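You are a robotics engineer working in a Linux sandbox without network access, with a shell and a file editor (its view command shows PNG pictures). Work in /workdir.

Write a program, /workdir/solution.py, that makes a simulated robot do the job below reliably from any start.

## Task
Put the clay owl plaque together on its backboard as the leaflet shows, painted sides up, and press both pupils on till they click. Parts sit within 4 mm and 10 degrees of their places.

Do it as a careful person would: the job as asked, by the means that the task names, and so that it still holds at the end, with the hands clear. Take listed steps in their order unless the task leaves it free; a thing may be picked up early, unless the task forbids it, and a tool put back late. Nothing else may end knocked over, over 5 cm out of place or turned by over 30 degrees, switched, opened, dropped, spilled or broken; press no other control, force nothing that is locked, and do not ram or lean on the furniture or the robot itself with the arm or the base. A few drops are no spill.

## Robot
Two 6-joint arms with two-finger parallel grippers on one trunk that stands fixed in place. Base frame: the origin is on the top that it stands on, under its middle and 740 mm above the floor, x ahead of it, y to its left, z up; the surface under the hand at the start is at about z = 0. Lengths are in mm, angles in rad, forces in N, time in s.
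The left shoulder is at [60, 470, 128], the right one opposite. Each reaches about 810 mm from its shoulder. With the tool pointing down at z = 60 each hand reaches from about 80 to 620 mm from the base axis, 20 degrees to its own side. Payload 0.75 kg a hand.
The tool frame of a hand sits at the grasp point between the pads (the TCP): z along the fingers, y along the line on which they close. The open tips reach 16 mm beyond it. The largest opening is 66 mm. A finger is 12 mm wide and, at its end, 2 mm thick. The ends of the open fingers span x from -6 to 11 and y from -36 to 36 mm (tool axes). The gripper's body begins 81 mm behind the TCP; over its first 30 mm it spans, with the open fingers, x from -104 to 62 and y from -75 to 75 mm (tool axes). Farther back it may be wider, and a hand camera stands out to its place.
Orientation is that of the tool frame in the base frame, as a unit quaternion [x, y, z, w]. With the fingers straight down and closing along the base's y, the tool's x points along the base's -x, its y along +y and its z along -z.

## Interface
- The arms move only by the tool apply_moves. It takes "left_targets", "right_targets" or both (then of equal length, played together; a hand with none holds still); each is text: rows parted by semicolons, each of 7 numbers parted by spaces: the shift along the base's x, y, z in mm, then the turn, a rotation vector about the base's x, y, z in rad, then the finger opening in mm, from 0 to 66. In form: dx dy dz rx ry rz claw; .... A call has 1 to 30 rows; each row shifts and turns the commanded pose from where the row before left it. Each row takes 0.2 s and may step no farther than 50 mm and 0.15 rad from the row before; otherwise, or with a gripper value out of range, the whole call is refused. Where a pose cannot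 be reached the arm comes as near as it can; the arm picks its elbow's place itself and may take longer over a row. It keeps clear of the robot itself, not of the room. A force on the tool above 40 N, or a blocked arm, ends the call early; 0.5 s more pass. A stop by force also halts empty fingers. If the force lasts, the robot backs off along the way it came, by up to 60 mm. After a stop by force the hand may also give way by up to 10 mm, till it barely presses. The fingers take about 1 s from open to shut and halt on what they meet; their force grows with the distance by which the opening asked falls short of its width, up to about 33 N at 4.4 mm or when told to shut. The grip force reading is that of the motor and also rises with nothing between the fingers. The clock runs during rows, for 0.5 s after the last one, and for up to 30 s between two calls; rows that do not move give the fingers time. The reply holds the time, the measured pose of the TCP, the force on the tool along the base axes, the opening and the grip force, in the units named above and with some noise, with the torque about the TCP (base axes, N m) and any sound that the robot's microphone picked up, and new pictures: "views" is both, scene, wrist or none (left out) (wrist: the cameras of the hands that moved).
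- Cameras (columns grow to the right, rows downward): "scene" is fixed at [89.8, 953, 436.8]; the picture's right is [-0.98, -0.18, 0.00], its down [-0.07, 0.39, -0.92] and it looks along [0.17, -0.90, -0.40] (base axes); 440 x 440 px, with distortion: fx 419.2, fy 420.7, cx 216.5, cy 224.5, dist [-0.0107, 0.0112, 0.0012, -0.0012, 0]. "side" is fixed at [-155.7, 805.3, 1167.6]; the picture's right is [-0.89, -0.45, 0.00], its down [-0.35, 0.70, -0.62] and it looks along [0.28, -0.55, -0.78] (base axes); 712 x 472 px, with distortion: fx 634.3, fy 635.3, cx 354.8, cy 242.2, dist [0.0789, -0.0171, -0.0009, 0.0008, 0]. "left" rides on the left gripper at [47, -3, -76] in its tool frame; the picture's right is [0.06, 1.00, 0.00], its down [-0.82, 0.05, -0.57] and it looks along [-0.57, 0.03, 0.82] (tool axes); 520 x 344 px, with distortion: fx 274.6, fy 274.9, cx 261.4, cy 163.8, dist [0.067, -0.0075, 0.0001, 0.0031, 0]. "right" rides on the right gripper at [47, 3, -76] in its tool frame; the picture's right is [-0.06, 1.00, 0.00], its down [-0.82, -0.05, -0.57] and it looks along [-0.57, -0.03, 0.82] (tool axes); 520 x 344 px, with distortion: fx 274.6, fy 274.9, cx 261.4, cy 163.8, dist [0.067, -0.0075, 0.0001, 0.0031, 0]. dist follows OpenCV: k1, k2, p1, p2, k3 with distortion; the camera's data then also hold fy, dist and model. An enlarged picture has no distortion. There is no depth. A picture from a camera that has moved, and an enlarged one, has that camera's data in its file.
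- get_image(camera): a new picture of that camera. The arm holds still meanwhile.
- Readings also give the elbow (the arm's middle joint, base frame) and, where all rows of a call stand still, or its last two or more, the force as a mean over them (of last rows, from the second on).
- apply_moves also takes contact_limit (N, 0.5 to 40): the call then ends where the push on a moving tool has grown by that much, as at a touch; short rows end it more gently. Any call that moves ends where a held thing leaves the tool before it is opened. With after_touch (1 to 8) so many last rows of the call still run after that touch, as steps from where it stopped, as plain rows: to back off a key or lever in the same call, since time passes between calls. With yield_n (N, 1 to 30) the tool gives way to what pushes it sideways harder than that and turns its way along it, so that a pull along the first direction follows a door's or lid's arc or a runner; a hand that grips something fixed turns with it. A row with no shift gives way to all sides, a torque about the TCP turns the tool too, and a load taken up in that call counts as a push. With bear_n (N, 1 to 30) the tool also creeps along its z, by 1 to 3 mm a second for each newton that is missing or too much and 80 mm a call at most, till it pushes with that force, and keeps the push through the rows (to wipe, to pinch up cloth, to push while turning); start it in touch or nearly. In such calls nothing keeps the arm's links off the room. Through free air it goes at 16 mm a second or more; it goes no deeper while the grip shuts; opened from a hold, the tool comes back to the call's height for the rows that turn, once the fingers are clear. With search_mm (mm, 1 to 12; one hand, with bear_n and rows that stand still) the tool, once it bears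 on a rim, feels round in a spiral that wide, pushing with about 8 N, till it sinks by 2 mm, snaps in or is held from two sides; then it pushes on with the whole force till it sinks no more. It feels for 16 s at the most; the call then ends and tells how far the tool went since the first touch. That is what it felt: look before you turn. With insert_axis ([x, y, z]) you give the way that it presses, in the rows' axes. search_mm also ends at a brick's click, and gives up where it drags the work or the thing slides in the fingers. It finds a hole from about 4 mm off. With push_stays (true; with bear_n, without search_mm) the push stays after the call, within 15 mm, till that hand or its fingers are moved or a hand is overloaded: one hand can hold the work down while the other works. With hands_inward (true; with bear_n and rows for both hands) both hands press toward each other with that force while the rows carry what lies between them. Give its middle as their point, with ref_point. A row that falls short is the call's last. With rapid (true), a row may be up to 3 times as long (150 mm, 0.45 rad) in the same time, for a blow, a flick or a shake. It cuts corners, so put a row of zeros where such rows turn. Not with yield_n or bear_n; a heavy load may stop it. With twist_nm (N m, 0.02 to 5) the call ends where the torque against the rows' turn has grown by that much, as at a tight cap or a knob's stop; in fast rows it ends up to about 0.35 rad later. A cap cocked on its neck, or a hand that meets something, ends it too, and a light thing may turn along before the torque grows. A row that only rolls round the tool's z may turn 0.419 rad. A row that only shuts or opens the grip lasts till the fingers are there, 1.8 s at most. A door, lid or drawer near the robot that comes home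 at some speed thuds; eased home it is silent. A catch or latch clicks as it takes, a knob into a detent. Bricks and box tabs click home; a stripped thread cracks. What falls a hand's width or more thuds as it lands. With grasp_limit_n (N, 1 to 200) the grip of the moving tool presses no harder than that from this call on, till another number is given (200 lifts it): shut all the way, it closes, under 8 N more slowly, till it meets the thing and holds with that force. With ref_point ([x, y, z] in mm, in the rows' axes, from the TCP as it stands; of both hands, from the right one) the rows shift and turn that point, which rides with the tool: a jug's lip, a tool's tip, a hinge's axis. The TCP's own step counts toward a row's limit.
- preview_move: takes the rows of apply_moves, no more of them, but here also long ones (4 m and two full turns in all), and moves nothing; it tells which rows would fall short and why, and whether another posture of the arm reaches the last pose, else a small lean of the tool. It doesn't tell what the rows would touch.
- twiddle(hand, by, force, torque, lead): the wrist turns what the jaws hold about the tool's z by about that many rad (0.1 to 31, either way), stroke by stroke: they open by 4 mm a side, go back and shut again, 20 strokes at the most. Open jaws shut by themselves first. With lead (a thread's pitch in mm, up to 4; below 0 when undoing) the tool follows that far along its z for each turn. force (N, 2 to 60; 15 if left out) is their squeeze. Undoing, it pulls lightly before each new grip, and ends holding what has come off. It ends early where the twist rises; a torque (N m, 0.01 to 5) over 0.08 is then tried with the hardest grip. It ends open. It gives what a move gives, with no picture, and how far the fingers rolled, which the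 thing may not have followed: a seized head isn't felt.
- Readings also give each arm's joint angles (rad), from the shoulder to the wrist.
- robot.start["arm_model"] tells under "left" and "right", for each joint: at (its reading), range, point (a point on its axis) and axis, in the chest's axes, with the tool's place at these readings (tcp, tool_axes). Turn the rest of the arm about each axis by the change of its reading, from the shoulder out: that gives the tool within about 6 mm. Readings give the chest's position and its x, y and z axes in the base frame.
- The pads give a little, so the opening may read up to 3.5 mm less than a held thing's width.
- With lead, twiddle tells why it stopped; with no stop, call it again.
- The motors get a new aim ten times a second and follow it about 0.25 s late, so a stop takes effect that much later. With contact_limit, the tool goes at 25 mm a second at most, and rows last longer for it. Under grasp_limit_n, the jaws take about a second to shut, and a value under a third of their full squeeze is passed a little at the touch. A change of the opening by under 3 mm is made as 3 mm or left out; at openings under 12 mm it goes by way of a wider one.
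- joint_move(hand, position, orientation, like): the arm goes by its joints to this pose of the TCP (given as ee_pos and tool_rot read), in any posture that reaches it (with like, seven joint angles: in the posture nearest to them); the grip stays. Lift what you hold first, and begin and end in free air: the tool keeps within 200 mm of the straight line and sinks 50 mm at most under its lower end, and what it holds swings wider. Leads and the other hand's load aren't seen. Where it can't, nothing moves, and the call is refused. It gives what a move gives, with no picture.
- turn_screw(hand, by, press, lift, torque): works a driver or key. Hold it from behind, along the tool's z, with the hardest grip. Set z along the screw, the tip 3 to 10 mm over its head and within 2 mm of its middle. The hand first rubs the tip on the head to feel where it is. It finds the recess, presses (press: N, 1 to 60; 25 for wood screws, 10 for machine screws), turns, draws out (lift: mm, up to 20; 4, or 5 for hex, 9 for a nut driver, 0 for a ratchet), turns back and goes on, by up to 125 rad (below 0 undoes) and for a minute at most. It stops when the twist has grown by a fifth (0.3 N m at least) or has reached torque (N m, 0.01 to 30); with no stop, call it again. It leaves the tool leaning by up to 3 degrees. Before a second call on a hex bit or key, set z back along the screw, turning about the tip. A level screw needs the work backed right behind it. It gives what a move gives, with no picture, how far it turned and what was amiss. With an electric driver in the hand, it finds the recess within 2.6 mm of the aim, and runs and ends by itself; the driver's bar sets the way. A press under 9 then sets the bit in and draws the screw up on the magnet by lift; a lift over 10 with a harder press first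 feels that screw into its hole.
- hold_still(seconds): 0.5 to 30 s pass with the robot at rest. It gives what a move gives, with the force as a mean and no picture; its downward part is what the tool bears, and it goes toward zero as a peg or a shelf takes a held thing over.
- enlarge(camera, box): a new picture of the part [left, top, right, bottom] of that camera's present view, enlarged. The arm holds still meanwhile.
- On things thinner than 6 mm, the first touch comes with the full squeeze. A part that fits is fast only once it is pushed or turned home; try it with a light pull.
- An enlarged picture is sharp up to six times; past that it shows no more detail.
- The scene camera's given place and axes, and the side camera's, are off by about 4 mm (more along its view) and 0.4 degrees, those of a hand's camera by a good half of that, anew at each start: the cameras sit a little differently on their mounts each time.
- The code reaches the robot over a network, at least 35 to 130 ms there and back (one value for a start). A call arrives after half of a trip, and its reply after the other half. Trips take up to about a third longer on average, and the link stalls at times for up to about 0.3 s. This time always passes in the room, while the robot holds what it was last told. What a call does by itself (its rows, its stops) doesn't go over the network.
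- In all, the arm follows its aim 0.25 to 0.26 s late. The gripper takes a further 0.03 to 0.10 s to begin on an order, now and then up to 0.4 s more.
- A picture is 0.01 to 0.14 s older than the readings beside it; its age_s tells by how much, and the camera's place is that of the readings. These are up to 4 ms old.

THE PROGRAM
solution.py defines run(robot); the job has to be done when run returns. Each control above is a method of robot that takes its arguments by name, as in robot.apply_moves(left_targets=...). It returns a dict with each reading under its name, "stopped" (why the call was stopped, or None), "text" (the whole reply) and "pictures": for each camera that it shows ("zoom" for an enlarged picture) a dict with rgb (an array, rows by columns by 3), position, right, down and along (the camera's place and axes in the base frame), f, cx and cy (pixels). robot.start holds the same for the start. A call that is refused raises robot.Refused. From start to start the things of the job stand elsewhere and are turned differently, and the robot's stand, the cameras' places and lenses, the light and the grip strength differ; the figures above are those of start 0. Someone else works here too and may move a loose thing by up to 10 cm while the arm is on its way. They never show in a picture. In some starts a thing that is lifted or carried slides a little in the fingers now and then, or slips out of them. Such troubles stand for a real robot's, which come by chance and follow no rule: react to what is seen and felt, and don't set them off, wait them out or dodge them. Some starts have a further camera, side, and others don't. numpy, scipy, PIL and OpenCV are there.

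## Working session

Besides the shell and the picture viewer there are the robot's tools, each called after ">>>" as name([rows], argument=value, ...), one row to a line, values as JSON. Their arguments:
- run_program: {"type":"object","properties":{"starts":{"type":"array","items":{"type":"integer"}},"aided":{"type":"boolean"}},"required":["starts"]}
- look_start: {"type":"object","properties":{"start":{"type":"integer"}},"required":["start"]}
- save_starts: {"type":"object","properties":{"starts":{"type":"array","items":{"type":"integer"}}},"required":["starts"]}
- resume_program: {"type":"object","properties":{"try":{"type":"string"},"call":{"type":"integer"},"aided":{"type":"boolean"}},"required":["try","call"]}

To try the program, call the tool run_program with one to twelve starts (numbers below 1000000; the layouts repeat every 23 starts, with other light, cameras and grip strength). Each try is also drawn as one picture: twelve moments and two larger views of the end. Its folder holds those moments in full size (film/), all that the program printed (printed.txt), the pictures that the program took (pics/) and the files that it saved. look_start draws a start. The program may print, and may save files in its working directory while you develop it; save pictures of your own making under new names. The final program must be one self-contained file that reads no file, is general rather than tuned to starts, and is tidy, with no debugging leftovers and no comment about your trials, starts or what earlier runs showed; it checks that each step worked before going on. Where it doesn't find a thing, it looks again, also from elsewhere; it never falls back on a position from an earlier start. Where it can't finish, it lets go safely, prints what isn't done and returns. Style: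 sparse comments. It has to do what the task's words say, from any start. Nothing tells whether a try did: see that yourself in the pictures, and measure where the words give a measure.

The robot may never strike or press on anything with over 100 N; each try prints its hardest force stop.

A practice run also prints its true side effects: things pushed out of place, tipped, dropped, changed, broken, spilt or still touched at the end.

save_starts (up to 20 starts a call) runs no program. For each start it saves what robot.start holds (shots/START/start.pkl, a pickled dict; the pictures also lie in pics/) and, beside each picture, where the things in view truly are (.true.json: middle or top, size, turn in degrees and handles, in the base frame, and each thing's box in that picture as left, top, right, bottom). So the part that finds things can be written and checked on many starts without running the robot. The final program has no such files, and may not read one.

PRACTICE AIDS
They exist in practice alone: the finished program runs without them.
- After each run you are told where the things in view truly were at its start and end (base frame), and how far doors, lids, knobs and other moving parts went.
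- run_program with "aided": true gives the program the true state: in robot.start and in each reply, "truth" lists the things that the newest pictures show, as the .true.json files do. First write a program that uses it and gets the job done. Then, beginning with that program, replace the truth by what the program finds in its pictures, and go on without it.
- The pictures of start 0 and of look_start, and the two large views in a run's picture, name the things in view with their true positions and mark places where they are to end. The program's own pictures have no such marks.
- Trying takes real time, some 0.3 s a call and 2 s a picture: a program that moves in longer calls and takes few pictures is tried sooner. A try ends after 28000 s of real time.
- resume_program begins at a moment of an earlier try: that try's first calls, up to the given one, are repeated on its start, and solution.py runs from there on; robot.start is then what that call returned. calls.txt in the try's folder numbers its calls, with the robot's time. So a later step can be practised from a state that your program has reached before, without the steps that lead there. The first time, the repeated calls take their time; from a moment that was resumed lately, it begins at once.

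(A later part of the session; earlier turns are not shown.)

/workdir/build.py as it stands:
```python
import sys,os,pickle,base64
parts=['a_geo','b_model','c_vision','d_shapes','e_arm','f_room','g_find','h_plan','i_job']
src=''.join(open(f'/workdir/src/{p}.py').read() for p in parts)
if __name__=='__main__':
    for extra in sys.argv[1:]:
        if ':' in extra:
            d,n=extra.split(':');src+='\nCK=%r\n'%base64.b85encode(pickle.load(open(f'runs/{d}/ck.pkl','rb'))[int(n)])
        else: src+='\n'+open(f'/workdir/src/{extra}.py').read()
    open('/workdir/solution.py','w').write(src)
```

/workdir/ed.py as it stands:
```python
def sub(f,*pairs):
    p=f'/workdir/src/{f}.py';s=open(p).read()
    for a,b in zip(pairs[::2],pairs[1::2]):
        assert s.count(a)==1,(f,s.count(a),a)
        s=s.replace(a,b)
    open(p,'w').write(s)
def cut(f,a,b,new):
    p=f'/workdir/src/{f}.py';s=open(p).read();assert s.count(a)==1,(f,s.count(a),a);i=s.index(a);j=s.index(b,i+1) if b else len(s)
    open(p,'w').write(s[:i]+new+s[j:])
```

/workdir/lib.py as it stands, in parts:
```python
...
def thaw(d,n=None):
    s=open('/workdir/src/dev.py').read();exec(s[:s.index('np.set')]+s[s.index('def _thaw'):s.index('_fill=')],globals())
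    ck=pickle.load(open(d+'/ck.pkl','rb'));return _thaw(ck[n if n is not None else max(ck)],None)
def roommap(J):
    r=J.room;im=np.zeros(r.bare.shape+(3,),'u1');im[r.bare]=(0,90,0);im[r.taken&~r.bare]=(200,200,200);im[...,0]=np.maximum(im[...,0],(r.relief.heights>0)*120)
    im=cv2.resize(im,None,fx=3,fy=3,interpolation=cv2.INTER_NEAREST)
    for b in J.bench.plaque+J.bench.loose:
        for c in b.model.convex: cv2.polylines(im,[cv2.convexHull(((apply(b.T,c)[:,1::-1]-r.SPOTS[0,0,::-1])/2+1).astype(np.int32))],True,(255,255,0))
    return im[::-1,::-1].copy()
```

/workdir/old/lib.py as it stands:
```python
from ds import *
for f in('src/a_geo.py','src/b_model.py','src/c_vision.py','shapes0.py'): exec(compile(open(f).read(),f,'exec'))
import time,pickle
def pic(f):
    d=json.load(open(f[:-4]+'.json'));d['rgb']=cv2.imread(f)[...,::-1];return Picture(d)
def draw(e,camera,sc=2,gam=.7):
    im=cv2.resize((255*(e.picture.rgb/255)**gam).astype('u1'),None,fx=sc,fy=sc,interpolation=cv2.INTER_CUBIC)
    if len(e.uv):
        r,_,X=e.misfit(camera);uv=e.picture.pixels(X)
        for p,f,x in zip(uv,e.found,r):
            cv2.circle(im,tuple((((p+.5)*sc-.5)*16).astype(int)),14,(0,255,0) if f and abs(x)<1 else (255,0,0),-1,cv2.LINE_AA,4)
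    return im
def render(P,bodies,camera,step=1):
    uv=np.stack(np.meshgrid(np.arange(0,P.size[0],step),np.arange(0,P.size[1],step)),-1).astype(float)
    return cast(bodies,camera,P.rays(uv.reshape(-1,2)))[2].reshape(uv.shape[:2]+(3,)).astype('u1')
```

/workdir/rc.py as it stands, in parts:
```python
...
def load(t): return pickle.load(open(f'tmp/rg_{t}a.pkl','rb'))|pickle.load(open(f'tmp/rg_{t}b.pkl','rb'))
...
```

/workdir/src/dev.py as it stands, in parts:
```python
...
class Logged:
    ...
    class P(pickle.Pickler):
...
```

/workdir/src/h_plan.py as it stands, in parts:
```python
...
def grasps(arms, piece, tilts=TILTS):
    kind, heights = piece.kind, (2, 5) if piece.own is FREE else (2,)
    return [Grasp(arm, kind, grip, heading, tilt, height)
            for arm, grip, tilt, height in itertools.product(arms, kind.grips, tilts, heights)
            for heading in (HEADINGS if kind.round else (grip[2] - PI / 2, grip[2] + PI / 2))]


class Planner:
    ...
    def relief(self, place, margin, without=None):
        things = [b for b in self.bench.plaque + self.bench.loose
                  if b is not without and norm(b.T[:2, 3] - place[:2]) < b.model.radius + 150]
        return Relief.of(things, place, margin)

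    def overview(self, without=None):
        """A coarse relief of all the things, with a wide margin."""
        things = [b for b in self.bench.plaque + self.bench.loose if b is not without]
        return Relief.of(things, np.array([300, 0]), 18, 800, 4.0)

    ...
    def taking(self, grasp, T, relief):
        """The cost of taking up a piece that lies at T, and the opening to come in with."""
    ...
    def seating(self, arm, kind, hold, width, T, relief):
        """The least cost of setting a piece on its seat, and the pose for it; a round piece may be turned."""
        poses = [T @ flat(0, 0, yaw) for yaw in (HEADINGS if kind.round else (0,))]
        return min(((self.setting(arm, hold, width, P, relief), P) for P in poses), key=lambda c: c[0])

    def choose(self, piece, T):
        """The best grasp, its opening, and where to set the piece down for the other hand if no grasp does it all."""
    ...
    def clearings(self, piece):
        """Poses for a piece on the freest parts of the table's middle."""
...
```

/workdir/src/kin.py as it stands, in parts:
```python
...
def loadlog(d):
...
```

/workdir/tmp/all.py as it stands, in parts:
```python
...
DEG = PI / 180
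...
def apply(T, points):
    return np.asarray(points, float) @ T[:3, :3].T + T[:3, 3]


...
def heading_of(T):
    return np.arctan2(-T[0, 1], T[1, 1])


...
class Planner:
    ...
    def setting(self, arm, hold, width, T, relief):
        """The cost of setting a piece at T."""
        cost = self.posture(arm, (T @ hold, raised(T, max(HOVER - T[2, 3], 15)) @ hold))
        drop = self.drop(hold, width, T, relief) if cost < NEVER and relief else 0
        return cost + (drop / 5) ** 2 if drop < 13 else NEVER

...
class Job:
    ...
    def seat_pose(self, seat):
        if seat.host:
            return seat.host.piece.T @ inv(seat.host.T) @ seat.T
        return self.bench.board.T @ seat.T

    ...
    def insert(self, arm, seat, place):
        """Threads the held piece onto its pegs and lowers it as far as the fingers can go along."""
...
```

```bash
cd /workdir && cat src/h_plan.py | sed -n 1,175p; sed -n 30,75p runs/048_start108/say.txt | cut -c1-120
```

```text
# ---------------------------------------------------------------- planning

NEVER = np.inf
TILTS = np.array([0, 10, -10, 20, -20, 30, -30]) * DEG
STEEP = np.outer(np.arange(40, 151, 10), (1, -1)).ravel() * DEG
HEADINGS = np.arange(24) * PI / 12
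STANDOFF = pose((22, 0, -55))
HOVER = 67.0
SLACK = 5.0
Plan = collections.namedtuple("Plan", "cost piece grasp opening spot")


class Grasp:
    """A way to hold a piece: the tool's pose in the piece's frame, with the fingertips some height over its sole."""

    def __init__(self, arm, kind, grip, heading, tilt, height):
        x, y, _, self.width, *extra = grip
        turned = aimed(0, 0, 0, heading, tilt)
        pad, low = (turned @ PADS)[:3, 3], apply(turned, blade(16))[:, 2].min()
        self.hold = pose((x - pad[0], y - pad[1], height - low)) @ turned
        self.arm, self.kind, self.tilt = arm, kind, tilt
        self.effort = 1.5 * (tilt / 0.35) ** 2 + 0.03 * norm((x, y) - kind.centre) + sum(extra) + 1.5 * (height - 2)


def grasps(arms, piece, tilts=TILTS):
    kind, heights = piece.kind, (2, 5) if piece.own is FREE else (2,)
    return [Grasp(arm, kind, grip, heading, tilt, height)
            for arm, grip, tilt, height in itertools.product(arms, kind.grips, tilts, heights)
            for heading in (HEADINGS if kind.round else (grip[2] - PI / 2, grip[2] + PI / 2))]


class Planner:
    def __init__(self, bench, room):
        self.bench, self.room, self.failed = bench, room, []
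        self.skyline = self.overview()

    def relief(self, place, margin, without=None):
        things = [b for b in self.bench.plaque + self.bench.loose
                  if b is not without and norm(b.T[:2, 3] - place[:2]) < b.model.radius + 150]
        return Relief.of(things, place, margin)

    def overview(self, without=None):
        """A coarse relief of all the things, with a wide margin."""
        things = [b for b in self.bench.plaque + self.bench.loose if b is not without]
        return Relief.of(things, np.array([300, 0]), 18, 800, 4.0)

    def posture(self, arm, tools):
        """The cost of standing at these poses: for a stretched arm, and for passing near the room's fixtures."""
        cost = 0.0
        for T in tools:
            if arm.strain(T, self.room.wall):
                return NEVER
            q = arm.needed(T)
            points = apply(T, hand_points(40)[::3])
            if self.room.near.gap(points) < -1 or self.skyline.gap(apply(T, BULK)) < 0:
                return NEVER
            cost = max(cost, 35 * max(0, 1.05 - q[2]) ** 2 + 4 * max(0, abs(q[5]) - 2.6) + 2 * max(0, abs(q[3]) - 0.7)
                       + 3 * (self.room.far.gap(points) < -1) + max(0, 14 - arm.leeway(q)))
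        failures = sum(a is arm and norm(between(T, tools[0]) / spread(7, 30, 7, 12)) < 1 for a, T in self.failed)
        return cost + 7 * failures

    def taking(self, grasp, T, relief):
        """The cost of taking up a piece that lies at T, and the opening to come in with."""
        tool = T @ grasp.hold
        cost = self.posture(grasp.arm, (tool, tool @ STANDOFF, raised(tool, 40)))
        if cost < NEVER:
            for extra, price in ((20, 0), (14, 0.5), (9, 2), (6, 5)):
                opening = min(round(grasp.width + extra), WIDE)
                if relief is None or relief.gap(apply(tool, hand_points(opening))) > -0.5:
                    return cost + price + grasp.effort, opening
        return NEVER, WIDE

    def drop(self, hold, width, T, relief):
        """How far above T a piece has to be let go for the fingers to stay clear."""
        points = np.vstack([finger_points(round(width + extra)) for extra in (0, SLACK)])
        return max(0.0, -relief.gap(apply(T @ hold, points)))

    def setting(self, arm, hold, width, T, relief):
        """The cost of setting a piece at T."""
        cost = self.posture(arm, (T @ hold, raised(T, max(HOVER - T[2, 3], 15)) @ hold))
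        drop = self.drop(hold, width, T, relief) if cost < NEVER and relief else 0
        return cost + (drop / 5) ** 2 if drop < 13 else NEVER

    def seating(self, arm, kind, hold, width, T, relief):
        """The least cost of setting a piece on its seat, and the pose for it; a round piece may be turned."""
        poses = [T @ flat(0, 0, yaw) for yaw in (HEADINGS if kind.round else (0,))]
        return min(((self.setting(arm, hold, width, P, relief), P) for P in poses), key=lambda c: c[0])

    def choose(self, piece, T):
        """The best grasp, its opening, and where to set the piece down for the other hand if no grasp does it all."""
        options = grasps(self.bench.arms, piece)
        here, there = self.relief(piece.place, 2, piece), self.relief(T[:3, 3], 0.8, piece)
        take, opening = np.array([self.taking(g, piece.T, here) for g in options]).T
        costs = {}
        for g in options:
            key = (g.arm, g.tilt, round(g.hold[2, 3], 1)) if piece.kind.round else g
            if key not in costs:
                costs[key] = self.seating(g.arm, g.kind, g.hold, g.width, T, there)[0]
            costs[g] = costs[key]
        seat = np.array([costs[g] for g in options])
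        i, spot = np.argmin(take + seat), None
        cost = take[i] + seat[i]
        if cost > 12:
            first, second = np.argsort(take)[:8], np.argsort(seat + [g.effort for g in options])[:8]
            for S in self.clearings(piece):
                there = [(take[j] + self.setting(options[j].arm, options[j].hold, 0, S, None), j) for j in first]
                if min(there)[0] + 8 < cost:
                    total = 8 + min(there)[0] + min(self.taking(options[j], S, None)[0] + seat[j] for j in second)
                    if total < cost:
                        cost, i, spot = total, min(there)[1], S
        if cost > 24 and lean_of(piece.T) > 0.55:
            return self.righting(piece, here)
        return Plan(cost, piece, options[i], opening[i], spot)

    def righting(self, piece, relief):
        """The plan for a toppled piece: to take it from above and set it down as level as the wrist allows."""
        overview, plans = self.overview(piece), [Plan(NEVER, piece, None, None, None)]
        options = [(*self.taking(g, piece.T, relief), g) for g in grasps(self.bench.arms, piece, STEEP)
                   if overview.gap(apply(piece.T @ g.hold, BULK)) > 9]
        for sign in (1, -1):
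            for take, opening, g in sorted((o for o in options if o[2].tilt * sign > 0), key=lambda o: o[0])[:3]:
                cost, spot = self.resting(g.arm, piece, g.hold, piece.place)
                plans.append(Plan((take - g.effort + cost) / 10, piece, g, opening, spot))
                say("  righting", round(take - g.effort, 1), round(cost, 1), round(g.tilt / DEG), spot is not None and round(lean_of(spot) / DEG), round(lean_of(piece.T @ g.hold @ DOWN) / DEG))
        return min(plans, key=lambda plan: plan.cost)

    def resting(self, arm, piece, hold, near):
        """The cost and pose of setting a piece on a free part of the table, leaning if the arm can't turn it level."""
        overview, tilt, options = self.overview(piece), lean_of(hold @ DOWN), [(NEVER, None)]
        for S, lean in itertools.product(self.clearings(piece), np.arange(max(0, tilt - 1.25), tilt + 0.1, 0.12)):
            T = S @ pose(R=rot(lean * unit(np.cross(UP, hold[:3, 2]))))
            T = raised(T, -apply(T, np.vstack([piece.model.corners, apply(hold, blade(16))]))[:, 2].min())
            if overview.gap(apply(T @ hold, BULK)) > 9:
                cost = self.setting(arm, hold, 0, T, None) + 2 * (tilt - lean) ** 2 + 20 * lean
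                options.append((cost + norm(T[:2, 3] - near) / 100, T))
        return min(options, key=lambda o: o[0])

    def touches(self, piece, T):
        """Costs, arms and tool poses for putting the shut fingertips on the middle of a piece at T."""
        relief, options = self.relief(T[:3, 3], 1, piece), []
        for arm, heading, tilt in itertools.product(self.bench.arms, HEADINGS, TILTS):
            tool = aimed(0, 0, 0, heading, tilt)
            tip = min(apply(tool, blade(16)), key=lambda p: p[2]) if tilt else apply(tool, TIP)
            tool = pose(apply(T, (*piece.kind.centre, piece.kind.top * (T[2, 2] > 0))) - tip) @ tool
            if relief.gap(apply(tool, finger_points(0))) > 0:
                options.append((self.posture(arm, (tool, tool @ STANDOFF)) + (tilt / 0.35) ** 2, arm, tool))
        return sorted(options, key=lambda o: o[0])

    def pressing(self, pupil):
        """The arm and tool pose for putting the fingertips on a pupil's dome."""
        options = []
        for arm, heading, tilt in itertools.product(self.bench.arms, HEADINGS, TILTS[:5]):
            tool = aimed(0, 0, 0, heading, tilt)
            tool = pose(apply(pupil.T, (0, 0, 4)) - apply(tool, TIP + 8 * UP)) @ tool
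            change = 1 if arm.parked else 0.2 * abs(arm.needed(tool)[5] - arm.q[5])
            options.append((self.posture(arm, (tool, tool @ STANDOFF)) + (tilt / 0.17) ** 2 + change, arm, tool))
        return min(options, key=lambda o: o[0])[1:]

    def shift(self, piece):
        """A short free way along which to slide a piece that can't be taken up as it lies, and what it leads to."""
        ground, relief, ways = self.relief(piece.place, 0, piece), self.relief(piece.place, 3, piece), []
        sole = apply(piece.T, piece.kind.sole)
        options = grasps(self.bench.arms, piece, TILTS[[0, 3, 4]])
        for length, heading in itertools.product((20, 35, 55, 80), HEADINGS[::2]):
            way = length * rot_z(yaw_of(self.bench.board.T) + heading)[:, 0]
            passed = np.vstack([sole + t * way for t in np.linspace(0.1, 1, 10)])
            if min(ground.gap(passed), self.room.relief.gap(passed)) > min(0, ground.gap(sole)) - 2:
                T = flat(*piece.place + way[:2], yaw_of(piece.T)) @ flat(*-piece.kind.centre)
                under = -ground.gaps(apply(T, piece.kind.sole))
                cost = min(40, *(self.taking(g, raised(T, under.max()), relief)[0] for g in options))
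                ways.append((cost + length / 15 + 12 * np.mean(under < under.max() - 1), way))
        return min(ways, key=lambda w: w[0], default=(NEVER, None))

33   look l []
33   found long left wing [208. 266.] 1.0 1.42
33   found short left wing [198. 394.] 0.98 1.33
33   found branch [409. 389.] 0.91 1.29
33 == seat 0 long left wing t 97.5
33 drag long left wing 1.6742880847300543 [ 0.31982858 19.99744258  0.        ] 0.0 0.0
35   look l []
40   approach 3 0.5 0.7
47   look l []
47   hunt long left wing [209. 286.]
50   look l []
50   found long left wing [209. 280.] 1.0 1.42
50 drag long left wing 1.6742880847300543 [ 0.3278114  19.99731331  0.        ] 0.0 0.0
52   look l []
57   approach 3 0.4 0.5
64   look l []
64   hunt long left wing [209. 300.]
67   look l []
67   found long left wing [210. 294.] 1.0 1.44
67 drag long left wing 1.6742880847300543 [ 0.32734371 19.99732097  0.        ] 0.0 0.0
69   look l []
74   approach 3 0.4 0.6
81   look l []
81   hunt long left wing [211. 314.]
84   look l []
84   found long left wing [212. 309.] 1.0 1.43
84 drag long left wing 1.6742880847300543 [ 0.32881876 19.99729677  0.        ] 0.0 0.0
86   look l []
91   approach 3 0.5 0.5
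98   look l []
98   hunt long left wing [212. 329.]
101   look l []
101   found long left wing [214. 323.] 1.0 1.42
101 drag long left wing 1.6742880847300543 [-9.71344444 17.48282006  0.        ] 0.0 0.0
103   look l []
108   approach 3 0.2 -0.6
114   look l []
114   hunt long left wing [204. 340.]
117   look l []
117   found long left wing [209. 336.] 1.0 1.41
117 drag long left wing 1.6742880847300543 [-19.99730427   0.32836278   0.        ] 0.0 0.0
119   look l []
124   approach 3 0.5 0.5
131   look l []
131   hunt long left wing [189. 336.]
134   look l []
```

```bash
cd /workdir && grep -n "class Room" -A75 src/g_find.py
```

```text
222:class Room:
223-    """What has been seen of the table, and what rises from it: the robot's stand, the leaflet, the wall."""
224-
225-    STEP = 4
226-    SPOTS = GRID[::STEP, ::STEP]
227-
228-    def __init__(self):
229-        self.bare, self.taken, self.hint = np.zeros((3,) + self.SPOTS.shape[:2], bool)
230-        self.looked = np.zeros(self.SPOTS.shape[:2])
231-        self.shape()
232-
233-    def note(self, chart, kinds):
234-        def coarse(mask):
235-            return cv2.blur(mask.astype(np.float32), (self.STEP, self.STEP))[::self.STEP, ::self.STEP] > 0.7
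236-
237-        seen = coarse(chart.seen)
238-        self.bare |= coarse(chart.seen & ~chart.odd)
239-        self.taken |= coarse(chart.odd)
240-        self.hint[seen] = coarse(sum((chart.likeness(kind) > 0.5 for kind in kinds), chart.odd * 0) > 0)[seen]
241-        self.looked += np.minimum(cv2.distanceTransform(seen.astype(np.uint8), cv2.DIST_L2, 3) / 5, 1)
242-        self.shape()
243-
244-    def shape(self):
245-        x, y = np.moveaxis(self.SPOTS, -1, 0)
246-        solid = (self.taken & ~self.bare).astype(np.uint8)
247-        leaflet = cv2.morphologyEx(solid * (x > 480), cv2.MORPH_OPEN, np.ones((3, 25), np.uint8))
248-        heights = np.minimum(np.maximum.accumulate(leaflet, 0).cumsum(0) * 2 * CELL * self.STEP, 290)
249-        self.wall = y[0, np.sum(self.bare & (x > 170), 0) >= 6].min(initial=-530) - 3
250-        heights[y < self.wall] = 600
251-        for *centre, radius, height in ((0, 0, 54, 70), (60, 470, 112, 70), (60, -470, 112, 70)):
252-            heights = np.maximum(heights, height * (norm(self.SPOTS - centre, axis=-1) < radius))
253-        self.relief = Relief(self.SPOTS[0, 0], CELL * self.STEP, heights.astype(np.float32))
254-        self.near, self.far = self.relief.widened(6), self.relief.widened(24)
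255-
256-    def wanted(self):
257-        """How much a look at each spot promises."""
258-        x, y = np.moveaxis(self.SPOTS, -1, 0)
259-        likely = (self.near.heights == 0) * (x > 25) * (0.1 + (x < 660) * (y > -590) * (y < 520))
260-        return likely * (0.15 ** self.looked + 25 * self.hint * 0.35 ** self.looked)
261-
262-    def forget(self, place, radius):
263-        self.looked[norm(self.SPOTS - place, axis=-1) < radius] = -0.7
```

```bash
cd /workdir && sed -n 175,252p src/h_plan.py && cat > t29.py <<'E'
from lib import *
J=thaw('runs/048_start108',33);P=J.planner;seat=J.seats[0];T=J.seat_pose(seat)
piece=[p for p in J.bench.loose if p.kind is seat.kind][0]
P.skyline=P.overview()
options = grasps(J.arms, piece)
here, there = P.relief(piece.place, 2, piece), P.relief(T[:3, 3], 0.8, piece)
for g in options:
    t=P.taking(g,piece.T,here)[0];s=P.seating(g.arm, g.kind, g.hold, g.width, T, there)[0]
    if min(t,s)<30: print(g.arm.side,round(g.tilt/DEG),g.hold[:2,3].round(),round(heading_of(g.hold),1),round(t,1),round(s,1))
C=list(P.clearings(piece));print(len(C),sorted({tuple(S[:2,3].round()) for S in C}))
print(P.choose(piece,T).cost)
cv2.imwrite('tmp/a.png',roommap(J)[...,::-1])
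E
python3 t29.py | cut -c1-1500 | tail -70
```

```text
    def vantages(self, place, normal=UP):
        """Arms and poses that show a place from three sides, best along a normal."""
        options, chosen = [], []
        for arm, heading, tilt in itertools.product(self.bench.arms, HEADINGS[::2], (-0.5, -0.25, 0, 0.25)):
            T = aimed(0, 0, 0, heading, tilt)
            T = pose((*place, 25) - apply(T, (-80, 0, 90))) @ T
            if T[2, 3] > 90:
                slant = 1 - abs((T @ arm.lens)[:3, 2] @ normal)
                options.append((self.posture(arm, [T]) + 2 * arm.parked + 8 * slant, arm, T))
        for cost, arm, T in sorted(options, key=lambda o: o[0]):
            if cost < NEVER and all(abs(wrap(heading_of(T) - heading_of(P))) > 1 for _, P in chosen):
                chosen.append((arm, T))
        return chosen[:3]

    def clearings(self, piece):
        """Poses for a piece on the freest parts of the table's middle."""
        relief = Relief(self.room.near.origin, self.room.near.cell, self.room.near.heights + ~self.room.bare)
        for body in self.bench.plaque + self.bench.loose:
            for corners in body.model.convex if body is not piece else ():
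                relief.fill(apply(body.T, corners), 1)
        space = cv2.distanceTransform((relief.heights == 0).astype(np.uint8), cv2.DIST_L2, 5) * relief.cell
        x, y = np.moveaxis(Room.SPOTS, -1, 0)
        appeal = np.where((space > piece.kind.span + 14) & (x > 90) & (x < 480), 2000 - abs(y) + space / 2, 0)
        for _ in range(12):
            if appeal.max() > 0:
                spot = Room.SPOTS[np.unravel_index(appeal.argmax(), appeal.shape)]
                appeal[norm(Room.SPOTS - spot, axis=-1) < 45] = 0
                yield from (flat(*spot, yaw) @ flat(*-piece.kind.centre) for yaw in HEADINGS[::2])

    def headroom(self, arm, poses):
        """How far to raise each pose so that the held piece would pass over everything even if it tipped."""
        if not arm.held:
            return np.zeros(len(poses))
        relief = self.overview()
        relief.heights = np.maximum(relief.heights, 10)
        sole = apply(inv(PADS) @ arm.held.T, arm.held.kind.sole[::5])
        points = apply(PADS, np.vstack([sole @ rot_y(tip * DEG) for tip in (-32, 32)]))
        return np.maximum(0, [4 - relief.gap(apply(T, points)) for T in poses])

    def highest(self, arm, T, lift):
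        """The pose T raised by as much of lift as the arm reaches."""
        return next((raised(T, z) for z in np.arange(lift, 0, -4) if not arm.strain(raised(T, z), self.room.wall)), T)

    def route(self, arm, goal):
        """Poses from the tool to the goal that swerve from the wall and hop over what else is in the way."""
        relief = Relief(self.room.relief.origin, self.room.relief.cell, np.zeros_like(self.room.relief.heights) + 22)
        if self.bench.board:
            relief.fill(apply(self.bench.board.T, self.bench.board.model.corners), 56)
        for corners in (apply(p.T, p.model.corners) for p in self.bench.loose if p.own is FREE):
            relief.fill(corners, max(corners[:, 2].max(), 56))
        relief.heights = np.maximum(relief.widened(12).heights, self.room.near.heights)
        points = hand_points(WIDE)[::3]
        if arm.held:
            points = np.vstack([points, apply(arm.held.T, arm.held.model.points[::15])])
        start, routes = arm.tool, []
        for via in ((), (300, 220), (260, 120), (360, 320), (220, 260)):
            stops = [start, goal]
            if via:
                middle = arm.leg(start, goal)
                middle = middle[len(middle) // 2]
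                stops.insert(1, pose((via[0], via[1] * arm.sign, middle[2, 3]), middle[:3, :3]))
            poses = [start] + [T for A, B in zip(stops, stops[1:]) for T in arm.leg(A, B)]
            way = np.r_[0, np.cumsum(norm(np.diff([T[:2, 3] for T in poses], axis=0), axis=1) + 4)]
            ramps = 0.5 * np.maximum(abs(way[:, None] - way) - 25, 0)
            swerves = np.max([max(0, self.room.wall + 7 - apply(T, points)[:, 1].min()) for T in poses] - ramps, axis=1)
            poses = [flat(0, swerve) @ T for T, swerve in zip(poses, swerves)]
            lifts = np.max([max(0, 9 - relief.gap(apply(T, points))) for T in poses] - ramps, axis=1)
            least, most = np.minimum(lifts, 90), np.maximum(lifts, np.max(self.headroom(arm, poses) - ramps, axis=1))
            poses = [self.highest(arm, raised(T, low), high - low) for T, low, high in zip(poses, least, most)]
            strain = sum(arm.strain(T, self.room.wall) for T in poses[2:-1])
            routes.append((100 * strain + max(0, lifts.max() - 70) + max(0, swerves.max() - 25), len(routes), poses))
            if routes[-1][0] == 0:
                break
        poses = min(routes)[2]
        up = arm.leg(start, poses[0], 16) if norm(between(start, poses[0])) > 1 else []
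        down = arm.leg(poses[-1], goal, 16) if norm(between(poses[-1], goal)) > 1 else []
        return up + poses[1:] + down
left 10 [ 0. -0.] -1.6 6.7 inf
left 10 [0. 4.] 1.6 6.2 inf
left -10 [ 0. -4.] -1.6 6.2 inf
left -10 [0. 8.] 1.6 6.2 inf
left 20 [-0.  2.] -1.6 8.0 inf
left 20 [-0.  2.] 1.6 7.4 inf
left -20 [ 0. -6.] -1.6 7.4 inf
left -20 [ 0. 10.] 1.6 7.4 inf
left 30 [-0.  4.] -1.6 10.1 inf
left 30 [-0. -0.] 1.6 9.7 inf
left -30 [ 0. -8.] -1.6 9.7 inf
left -30 [ 0. 12.] 1.6 9.2 inf
left 0 [  0. -41.] -1.6 3.1 inf
left 0 [  0. -33.] 1.6 3.1 inf
left 10 [  0. -39.] -1.6 3.7 inf
left 10 [  0. -35.] 1.6 3.5 inf
left -10 [  0. -43.] -1.6 3.5 inf
left -10 [  0. -31.] 1.6 3.5 inf
left 20 [ -0. -37.] -1.6 5.2 inf
left 20 [ -0. -37.] 1.6 4.6 inf
left -20 [  0. -45.] -1.6 4.6 inf
left -20 [  0. -29.] 1.6 4.6 inf
left 30 [ -0. -35.] -1.6 7.2 inf
left 30 [ -0. -39.] 1.6 6.9 inf
left -30 [  0. -47.] -1.6 9.9 inf
left -30 [  0. -27.] 1.6 6.5 inf
right 0 [  0. -26.] -1.6 inf 0.0
right 0 [  0. -18.] 1.6 inf 0.0
right 10 [  0. -24.] -1.6 inf 0.0
right 10 [  0. -20.] 1.6 inf 0.0
right -10 [  0. -28.] -1.6 inf 0.0
right -10 [  0. -16.] 1.6 inf 0.0
right 20 [ -0. -22.] -1.6 inf 0.0
right 20 [ -0. -22.] 1.6 inf 0.0
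right -20 [  0. -30.] -1.6 inf 0.0
right -20 [  0. -14.] 1.6 inf 0.0
right 30 [ -0. -20.] -1.6 inf 0.0
right 30 [ -0. -24.] 1.6 inf 0.0
right -30 [  0. -32.] -1.6 inf 0.0
right -30 [  0. -12.] 1.6 inf 0.0
right 0 [ 0. -2.] -1.6 inf 0.0
right 0 [0. 6.] 1.6 inf 0.0
right 10 [ 0. -0.] -1.6 inf 0.0
right 10 [0. 4.] 1.6 inf 0.0
right -10 [ 0. -4.] -1.6 inf 0.0
right -10 [0. 8.] 1.6 inf 0.0
right 20 [-0.  2.] -1.6 inf 0.0
right 20 [-0.  2.] 1.6 inf 0.0
right -20 [ 0. -6.] -1.6 inf 0.0
right -20 [ 0. 10.] 1.6 inf 0.0
right 30 [-0.  4.] -1.6 inf 0.0
right 30 [-0. -0.] 1.6 inf 0.0
right -30 [ 0. -8.] -1.6 inf 0.0
right -30 [ 0. 12.] 1.6 inf 0.0
right 0 [  0. -41.] -1.6 inf 0.0
right 0 [  0. -33.] 1.6 inf 0.0
right 10 [  0. -39.] -1.6 inf 0.0
right 10 [  0. -35.] 1.6 inf 0.0
right -10 [  0. -43.] -1.6 inf 0.0
right -10 [  0. -31.] 1.6 inf 0.0
right 20 [ -0. -37.] -1.6 inf 0.0
right 20 [ -0. -37.] 1.6 inf 0.0
right -20 [  0. -45.] -1.6 inf 0.0
right -20 [  0. -29.] 1.6 inf 0.0
right 30 [ -0. -35.] -1.6 inf 0.0
right 30 [ -0. -39.] 1.6 inf 0.3
right -30 [  0. -47.] -1.6 inf 3.1
right -30 [  0. -27.] 1.6 inf 0.0
144 [(np.float64(63.0), np.float64(-184.0)), (np.float64(67.0), np.float64(-201.0)), (np.float64(67.0), np.float64(-167.0)), (np.float64(79.0), np.float64(-213.0)), (np.float64(79.0), np.float64(-155.0)), (np.float64(87.0), np.float64(-226.0)), (np.float64(87.0), np.float64(236.0)), (np.float64(91.0), np.float64(-243.0)), (np.float64(91.0), np.float64(-209.0)), (np.float64(91.0), np.float64(219.0)), (np.float64(91.0), np.float64(253.0)), (np.float64(96.0), np.float64(-217.0)), (np.float64(96.0), np.float64(-151.0)), (np.float64(103.0), np.float64(-255.0)), (np.float64(103.0), np.float64(-197.0)), (np.float64(103.0), np.float64(207.0)), (np.float64(103.0), np.float64(265.0)),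 (np.float64(113.0), np.float64(-213.0)), (np.float64(113.0), np.float64(-155.0)), (np.float64(117.0), np.float64(278.0)), (np.float64(120.0), np.float64(-259.0)), (np.float64(120.0), np.float64(-193.0)), (np.float64(120.0), np.float64(203.0)), (np.float64(120.0), np.float64(269.0)), (np.float64(121.0), np.float64(261.0)), (np.float64(121.0), np.float64(295.0)), (np.float64(125.0), np.float64(-201.0)), (np.float64(125.0), np.float64(-167.0)), (np.float64(129.0), np.float64(-184.0)), (np.float64(133.0), np.float64(249.0)), (np.float64(133.0), np.float64(307.0)), (np.float64(135.0), np.float64(188.0)), (np.float64(135.0), np.float64(236.0)), (np.float64(137.0), np.float64(-255.0)), (np.float64(137.0), np.float64(-197.0)), (np.float64(137.0), np.float64(207.0)), (np.float64(137.0), np.float64(265.0)), (np.flo
inf
```

View /workdir/tmp/a.png

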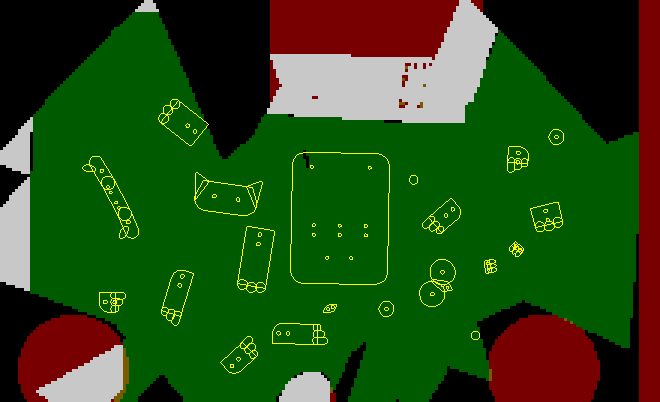

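```bash
cd /workdir && sed -n 75,100p runs/048_start108/say.txt | cut -c1-120; for f in runs/0[34]*/say.txt; do n=$(grep -c " drag " $f); [ $n -gt 2 ] && echo $f $n; done; for s in 16 39 62 85; do grep -H "^[0-9]* long left wing\|drag long left" runs/0[34]*_start$s/say.txt; done; grep -n "class Relief" -A48 src/g_find.py; grep -n "class Kind" -A28 src/d_shapes.py
```

```text
134   look l []
134   found long left wing [194. 334.] 1.0 1.42
134 long left wing 13.2 left tilt -30 open 60.0 relay
136   look l []
138   look l []
141   approach 3 0.5 -0.2
145   gripped 38.5 of 40 miss [0.8 0.2 0.6]
147   look l []
147   hold [-0.   0.1  0.4 -0.1 -0.1  0.2] 178 0.98
149   look l []
149   hold [-0.1 -0.  -0.   0.1  0.2  0.1] 180 1.0
153   approach 4 0.1 -0.2
156 long left wing 0.3 right tilt 0 open 60.0 
159   look r []
161   look r []
165   approach 4 0.5 -0.1
169   gripped 38.5 of 40 miss [0.5 0.3 0.1]
171   look r []
171   hold [ 0.1 -0.2  0.2  0.2 -0.   0.1] 165 1.0
173   look r []
173   hold [-0.2 -0.   0.1 -0.1  0.   0. ] 166 0.98
175   look r []
175   hold [ 0.  -0.  -0.   0.1 -0.  -0. ] 166 0.99
178   approach 3 0.4 -0.3
185   sunk True drop 0.0 [-0.2  0.4  0.2 -0.1  0.1 -0.4] 8.21
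186   look r []
runs/031_start29/say.txt 3
runs/040_start62/say.txt 3
runs/048_start108/say.txt 7
runs/040_start62/say.txt:38 drag long left wing 1.6742880847300543 [ 0.32969293 19.99728238  0.        ] 0.0 0.0
runs/040_start62/say.txt:56 drag long left wing 1.6742880847300543 [ 0.32908741 19.99729235  0.        ] 0.0 0.0
runs/040_start62/say.txt:73 long left wing 21.8 left tilt -20 open 60.0 relay
runs/040_start62/say.txt:100 long left wing 4.0 right tilt 30 open 60.0 
runs/043_start85/say.txt:44 long left wing 9.1 left tilt -10 open 60.0 relay
runs/043_start85/say.txt:68 long left wing 0.3 right tilt 0 open 60.0 
191:class Relief:
192-    """Heights over a grid."""
193-
194-    def __init__(self, origin, cell, heights):
195-        self.origin, self.cell, self.heights = origin, cell, heights
196-
197-    @classmethod
198-    def of(cls, bodies, centre, margin, half=160, cell=0.4):
199-        relief = cls(centre[:2] - half, cell, np.zeros((int(2 * half / cell),) * 2, np.float32))
200-        for corners in sorted((apply(b.T, c) for b in bodies for c in b.model.convex), key=lambda c: c[:, 2].max()):
201-            relief.fill(corners, corners[:, 2].max())
202-        return relief.widened(margin)
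203-
204-    def fill(self, corners, height):
205-        hull = cv2.convexHull(((corners[:, 1::-1] - self.origin[::-1]) / self.cell).round().astype(np.int32))
206-        cv2.fillConvexPoly(self.heights, hull, float(height))
207-
208-    def widened(self, margin):
209-        disc = cv2.getStructuringElement(cv2.MORPH_ELLIPSE, (2 * round(margin / self.cell) + 1,) * 2)
210-        return Relief(self.origin, self.cell, cv2.dilate(self.heights, disc))
211-
212-    def gaps(self, points):
213-        """How far the points are above it."""
214-        i, j = np.clip(((points[:, :2] - self.origin) / self.cell + 0.5).astype(int), 0,
215-                       np.array(self.heights.shape) - 1).T
216-        return points[:, 2] - self.heights[i, j]
217-
218-    def gap(self, points):
219-        return self.gaps(points).min()
220-
221-
222-class Room:
223-    """What has been seen of the table, and what rises from it: the robot's stand, the leaflet, the wall."""
224-
225-    STEP = 4
226-    SPOTS = GRID[::STEP, ::STEP]
227-
228-    def __init__(self):
229-        self.bare, self.taken, self.hint = np.zeros((3,) + self.SPOTS.shape[:2], bool)
230-        self.looked = np.zeros(self.SPOTS.shape[:2])
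231-        self.shape()
232-
233-    def note(self, chart, kinds):
234-        def coarse(mask):
235-            return cv2.blur(mask.astype(np.float32), (self.STEP, self.STEP))[::self.STEP, ::self.STEP] > 0.7
236-
237-        seen = coarse(chart.seen)
238-        self.bare |= coarse(chart.seen & ~chart.odd)
239-        self.taken |= coarse(chart.odd)
22:class Kind:
23-    """A shape with its origin between its holes.
24-
25-    A grip is (x, y, line of closing, width[, extra cost]). A mark, which only one face has, is (x, y, z) and a step
26-    (dx, dy) from there to the plain clay beside it.
27-    """
28-
29-    def __init__(self, name, parts, sockets=(), grips=(), marks=(), round_=False):
30-        self.name, self.model, self.grips, self.marks, self.round = name, Model(parts), grips, marks, round_
31-        self.sockets = np.array([(x, y, 0.0) for x, y in sockets])
32-        self.colour, self.top = parts[0][1], parts[0][0][:, 2].max()
33-        self.outlines = [c[:, :2] for c, colour, _ in parts if np.array_equal(colour, self.colour)]
34-        self.centre = (np.vstack(self.outlines).min(0) + np.vstack(self.outlines).max(0)) / 2
35-        self.span = norm(np.vstack(self.outlines) - self.centre, axis=1).max()
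36-        self.area = self.stencil(0.0, 1.0).sum()
37-        inside = self.stencil(0.0, 2.5)
38-        spots = (np.argwhere(inside > 0.99)[:, ::-1] - len(inside) // 2) * 2.5 + self.centre
39-        self.sole = np.array([(*p, 0) for p in spots if all(norm(p - socket) > 4.5 for socket in sockets)])
40-
41-    def stencil(self, yaw, cell):
42-        half = int((self.span + 8) / cell) + 1
43-        mask = np.zeros((8 * half + 4, 8 * half + 4), np.uint8)
44-        for outline in self.outlines:
45-            points = (outline - self.centre) @ rot_z(yaw)[:2, :2].T * 4 / cell + 4 * half + 1.5
46-            cv2.fillConvexPoly(mask, cv2.convexHull(points.round().astype(np.int32)), 1)
47-        return cv2.resize(mask.astype(np.float32), None, fx=0.25, fy=0.25, interpolation=cv2.INTER_AREA)
48-
49-
50-PAIR, EYES = [(0, 9.5), (0, -9.5)], [(24, 0), (-24, 0)]grep: runs/0[34]*_start16/say.txt: No such file or directory
grep: runs/0[34]*_start39/say.txt: No such file or directory
```

```bash
cd /workdir && cat > t29.py <<'E'
from lib import *
def prep(d,n):
    J=thaw(d,n);P=J.planner;seat=next(s for s in J.seats if not s.piece);T=J.seat_pose(seat)
    piece=[p for p in J.bench.loose if p.kind is seat.kind][0]
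    P.skyline=P.overview();return J,P,seat,T,piece
for d,n in (('runs/048_start108',33),('runs/040_start62',38),('runs/043_start85',44)):
    ck=pickle.load(open(d+'/ck.pkl','rb'));n=min(ck)
    J,P,seat,T,piece=prep(d,n);print(d,n,piece.kind.span,piece.place)
    t=time.time();pl=P.choose(piece,T);print(pl.cost,pl.spot is not None and apply(pl.spot,(*piece.kind.centre,0)),time.time()-t)
    options = grasps(J.arms, piece)
    here, there = P.relief(piece.place, 2, piece), P.relief(T[:3, 3], 0.8, piece)
    take=np.array([P.taking(g,piece.T,here)[0] for g in options]);seatc=np.array([P.seating(g.arm, g.kind, g.hold, g.width, T, there)[0] for g in options])
    first, second = np.argsort(take)[:8], np.argsort(seatc + [g.effort for g in options])[:8]
    print([round(options[j].tilt/DEG) for j in first],[round(options[j].tilt/DEG) for j in second])
    res={}
    for S in P.clearings(piece):
        c=tuple(apply(S,(*piece.kind.centre,0))[:2].round().tolist())
        a=min(take[j] + P.setting(options[j].arm, options[j].hold, 0, S, None) for j in first);b=min(P.taking(options[j], S, None)[0] + seatc[j] for j in second)
        a2=min(take[j] + P.setting(options[j].arm, options[j].hold, 0, S, None) for j in np.nonzero(take<30)[0]);b2=min(P.taking(options[j], S, None)[0] + seatc[j] for j in np.nonzero(seatc<30)[0])
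        r=res.setdefault(c,[np.inf]*4);res[c]=np.minimum(r,[a,b,a+b,a2+b2])
    for c in res: print('  ',c,res[c])
E
python3 t29.py; python3 - <<'E'
import sys;sys.path.insert(0,'/workdir')
from lib import *
L=loadlog('runs/048_start108')
for n,name,kw,r,t in L:
    if n in(153,165): print(n,r['left_ee_pos'],r['right_ee_pos'])
E
sed -n 140,162p src/d_shapes.py
```

```text
runs/048_start108 33 57.82702109064847 [208.3 265.6]
inf False 0.6663782596588135
[0, 0, 10, -10, -10, 10, 20, -20] [0, 0, 10, 10, -10, -10, 20, 20]
   (96.0, -184.0) [inf 0.3 inf 4.9]
   (168.0, 188.0) [0.3 inf inf 4.3]
   (300.0, 206.0) [ 0.3  inf  inf 13.2]
   (210.0, 212.0) [0.3 inf inf 9.1]
   (258.0, 224.0) [ 0.3  inf  inf 14.8]
   (168.0, 236.0) [ 0.3  inf  inf 13.3]
   (120.0, -226.0) [ inf  0.3  inf 12.3]
   (120.0, 236.0) [ 0.3  inf  inf 11.7]
   (228.0, 260.0) [0.3 inf inf inf]
   (294.0, 254.0) [0.3 inf inf inf]
   (150.0, 278.0) [0.3 inf inf inf]
   (264.0, 290.0) [0.3 inf inf inf]
runs/040_start62 38 57.82702109064847 [207.5 265.4]
inf False 0.6360082626342773
[0, 0, 10, -10, -10, 10, 20, -20] [0, 0, 10, 10, -10, -10, 20, 20]
   (96.0, -178.0) [inf 0.3 inf 4.6]
   (168.0, 188.0) [0.3 inf inf 4.3]
   (300.0, 206.0) [ 0.3  inf  inf 13.3]
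   (210.0, 212.0) [0.3 inf inf 9.3]
   (258.0, 224.0) [ 0.3  inf  inf 15. ]
   (114.0, -220.0) [ inf  0.3  inf 11.3]
   (168.0, 236.0) [ 0.3  inf  inf 13.5]
   (120.0, 236.0) [ 0.3  inf  inf 11.8]
   (228.0, 260.0) [0.3 inf inf inf]
   (294.0, 254.0) [0.3 inf inf inf]
   (150.0, 278.0) [0.3 inf inf inf]
   (264.0, 290.0) [0.3 inf inf inf]
runs/043_start85 44 57.82702109064847 [207.8 264.9]
9.087212253006047 [  96. -106.    0.] 0.5975751876831055
[0, 0, 10, -10, -10, 10, 20, -20] [0, 0, 10, 10, -10, -10, 20, 20]
   (96.0, -106.0) [0.7 0.3 1.1 1.1]
   (96.0, -154.0) [6.  0.3 6.3 3.2]
   (168.0, 188.0) [0.3 inf inf 4.3]
   (96.0, -202.0) [inf 0.3 inf 6.3]
   (300.0, 206.0) [ 0.3  inf  inf 13.3]
   (210.0, 212.0) [0.3 inf inf 9.3]
   (258.0, 224.0) [ 0.3  inf  inf 14.9]
   (168.0, 236.0) [ 0.3  inf  inf 13.4]
   (120.0, 236.0) [ 0.3  inf  inf 11.8]
   (228.0, 260.0) [0.3 inf inf inf]
   (114.0, -244.0) [inf 0.3 inf inf]
   (294.0, 254.0) [0.3 inf inf inf]
153 [112.8, -161.0, 24.1] [289.6, -427.8, 215.8]
165 [285.2, 425.8, 214.8] [99.2, -168.3, 31.9]
    def __init__(self, kind, x, y, layer, tips, host=None):
        self.kind, self.T, self.tips, self.host = kind, flat(x, y, 0, DECK + 10 * layer), tips, host
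        self.piece, self.snaps, self.clicks_before, self.presses = None, kind.name == "pupil", np.inf, 0


def leaflet_steps():
    """The seats, step by step as on the leaflet."""
    def layer(n, size, wing_size, breast_size):
        return [Seat(wing(size, "left", *wing_size), -52, BODY_Y, n, BODY_PEGS),
                Seat(wing(size, "right", *wing_size), 52, BODY_Y, n, BODY_PEGS),
                Seat(breast(size, *breast_size), 0, BODY_Y, n, BODY_PEGS)]

    feet, rings, pupils = foot(), ring(), pupil()
    perch, mask = Seat(branch(), 0, BRANCH_Y, 0, BRANCH_PEGS), Seat(face(), 0, EYE_Y, 1, EYE_PEGS)
    return [layer(0, "long", (88.25, (88, 58, 46), -22), (107.07, (180, 145, 88), -28)),
            [perch, Seat(head(), 0, EYE_Y, 0, EYE_PEGS)],
            layer(1, "medium", (58.23, (130, 74, 48), -12), (69.15, (195, 172, 125), -15)),
            [Seat(feet, x, BRANCH_Y + 3.8, 1, DECK + 19, perch) for x in (-17.5, 17.5)] + [mask],
            layer(2, "short", (30.3, (175, 110, 50), -4.5), (31.06, (195, 186, 168), -3)),
            [Seat(beak(), 0, EYE_Y - 17, 2, DECK + 29, mask)]
            + [Seat(rings, x, EYE_Y, 2, EYE_PEGS) for x, _ in EYES],
            [Seat(pupils, x, EYE_Y, 3, EYE_PEGS) for x, _ in EYES]]
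```

```bash
cd /workdir && cp -r src old/src_048 && cat > t30.py <<'E'
from lib import *
out={}
for d in sorted(glob.glob('runs/048_start*'))+sorted(glob.glob('runs/043_start*')):
    ck=pickle.load(open(d+'/ck.pkl','rb'));J=thaw(d,min(ck));P=J.planner;P.skyline=P.overview()
    for seat in J.seats:
        if seat.host: continue
        for i,piece in enumerate(p for p in J.bench.loose if p.kind is seat.kind):
            t=time.time();pl=P.choose(piece,J.seat_pose(seat))
            out[d,seat.kind.name,i,round(seat.T[0,3])]=(round(float(pl.cost),1),pl.grasp.arm.side,round(pl.grasp.tilt/DEG),pl.spot is not None and apply(pl.spot,(*piece.kind.centre,0))[:2].round().tolist(),round(time.time()-t,1))
pickle.dump(out,open('tmp/plans_%s.pkl'%sys.argv[1],'wb'))
E
time python3 t30.py a
cat > tmp/e2.py <<'E'
from ed import *
sub('h_plan','''            first, second = np.argsort(take)[:8], np.argsort(seat + [g.effort for g in options])[:8]
            for S in self.clearings(piece):
                there = [(take[j] + self.setting(options[j].arm, options[j].hold, 0, S, None), j) for j in first]
                if min(there)[0] + 8 < cost:
                    total = 8 + min(there)[0] + min(self.taking(options[j], S, None)[0] + seat[j] for j in second)
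                    if total < cost:
                        cost, i, spot = total, min(there)[1], S
''','''            onward = seat + [g.effort for g in options]
            for S in self.clearings(piece):
                first, j = cheapest(options, 8 + take, lambda g: self.setting(g.arm, g.hold, 0, S, None), cost)
                total, _ = cheapest(options, first + onward, lambda g: self.taking(g, S, None)[0] - g.effort, cost)
                if total < cost:
                    cost, i, spot = total, j, S
''')
sub('h_plan','''class Planner:
''','''def cheapest(options, costs, extra, bound):
    """The least sum of an option's cost and its extra, or else the bound, and that option's index."""
    best = None
    for i in np.argsort(costs):
        if costs[i] < bound and (total := costs[i] + extra(options[i])) < bound:
            bound, best = total, i
    return bound, best


class Planner:
''')
E
PYTHONPATH=. python3 tmp/e2.py; python3 --version; time python3 t30.py b; python3 - <<'E'
import pickle
a,b=[pickle.load(open('/workdir/tmp/plans_%s.pkl'%t,'rb')) for t in 'ab']
print(len(a),sum(v[3]!=False for v in a.values()),sum(v[3]!=False for v in b.values()),max(v[4] for v in a.values()),max(v[4] for v in b.values()))
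for k in a:
    if abs(a[k][0]-b[k][0])>1 or a[k][0]>24: print(k[0][-3:],k[1],a[k],b[k])
E
```

```text
Python 3.13.15
480 5 6 0.7 0.5
106 medium left wing (inf, 'left', 0, False, 0.5) (inf, 'left', 0, False, 0.1)
108 long left wing (inf, 'left', 0, False, 0.6) (12.3, 'left', 0, [168.0, 188.0], 0.4)
108 short left wing (inf, 'left', 0, False, 0.4) (inf, 'left', 0, False, 0.0)
111 long left wing (inf, 'left', 0, False, 0.3) (inf, 'left', 0, False, 0.1)
t80 medium right wing (inf, 'left', 0, False, 0.4) (inf, 'left', 0, False, 0.1)
t83 medium left wing (inf, 'left', 0, False, 0.4) (inf, 'left', 0, False, 0.1)
t84 head (inf, 'left', 0, False, 0.1) (inf, 'left', 0, False, 0.1)
t85 short left wing (inf, 'left', 0, False, 0.4) (inf, 'left', 0, False, 0.1)
t87 medium left wing (inf, 'left', 0, False, 0.4) (inf, 'left', 0, False, 0.1)
t88 long left wing (inf, 'left', 0, False, 0.3) (inf, 'left', 0, False, 0.1)
real	1m24.887s
user	1m23.657s
sys	0m0.210s

real	1m19.991s
user	1m19.466s
sys	0m0.114s
```

```bash
cd /workdir && python3 build.py dev && grep -c cheapest solution.py
```

```text
3
```

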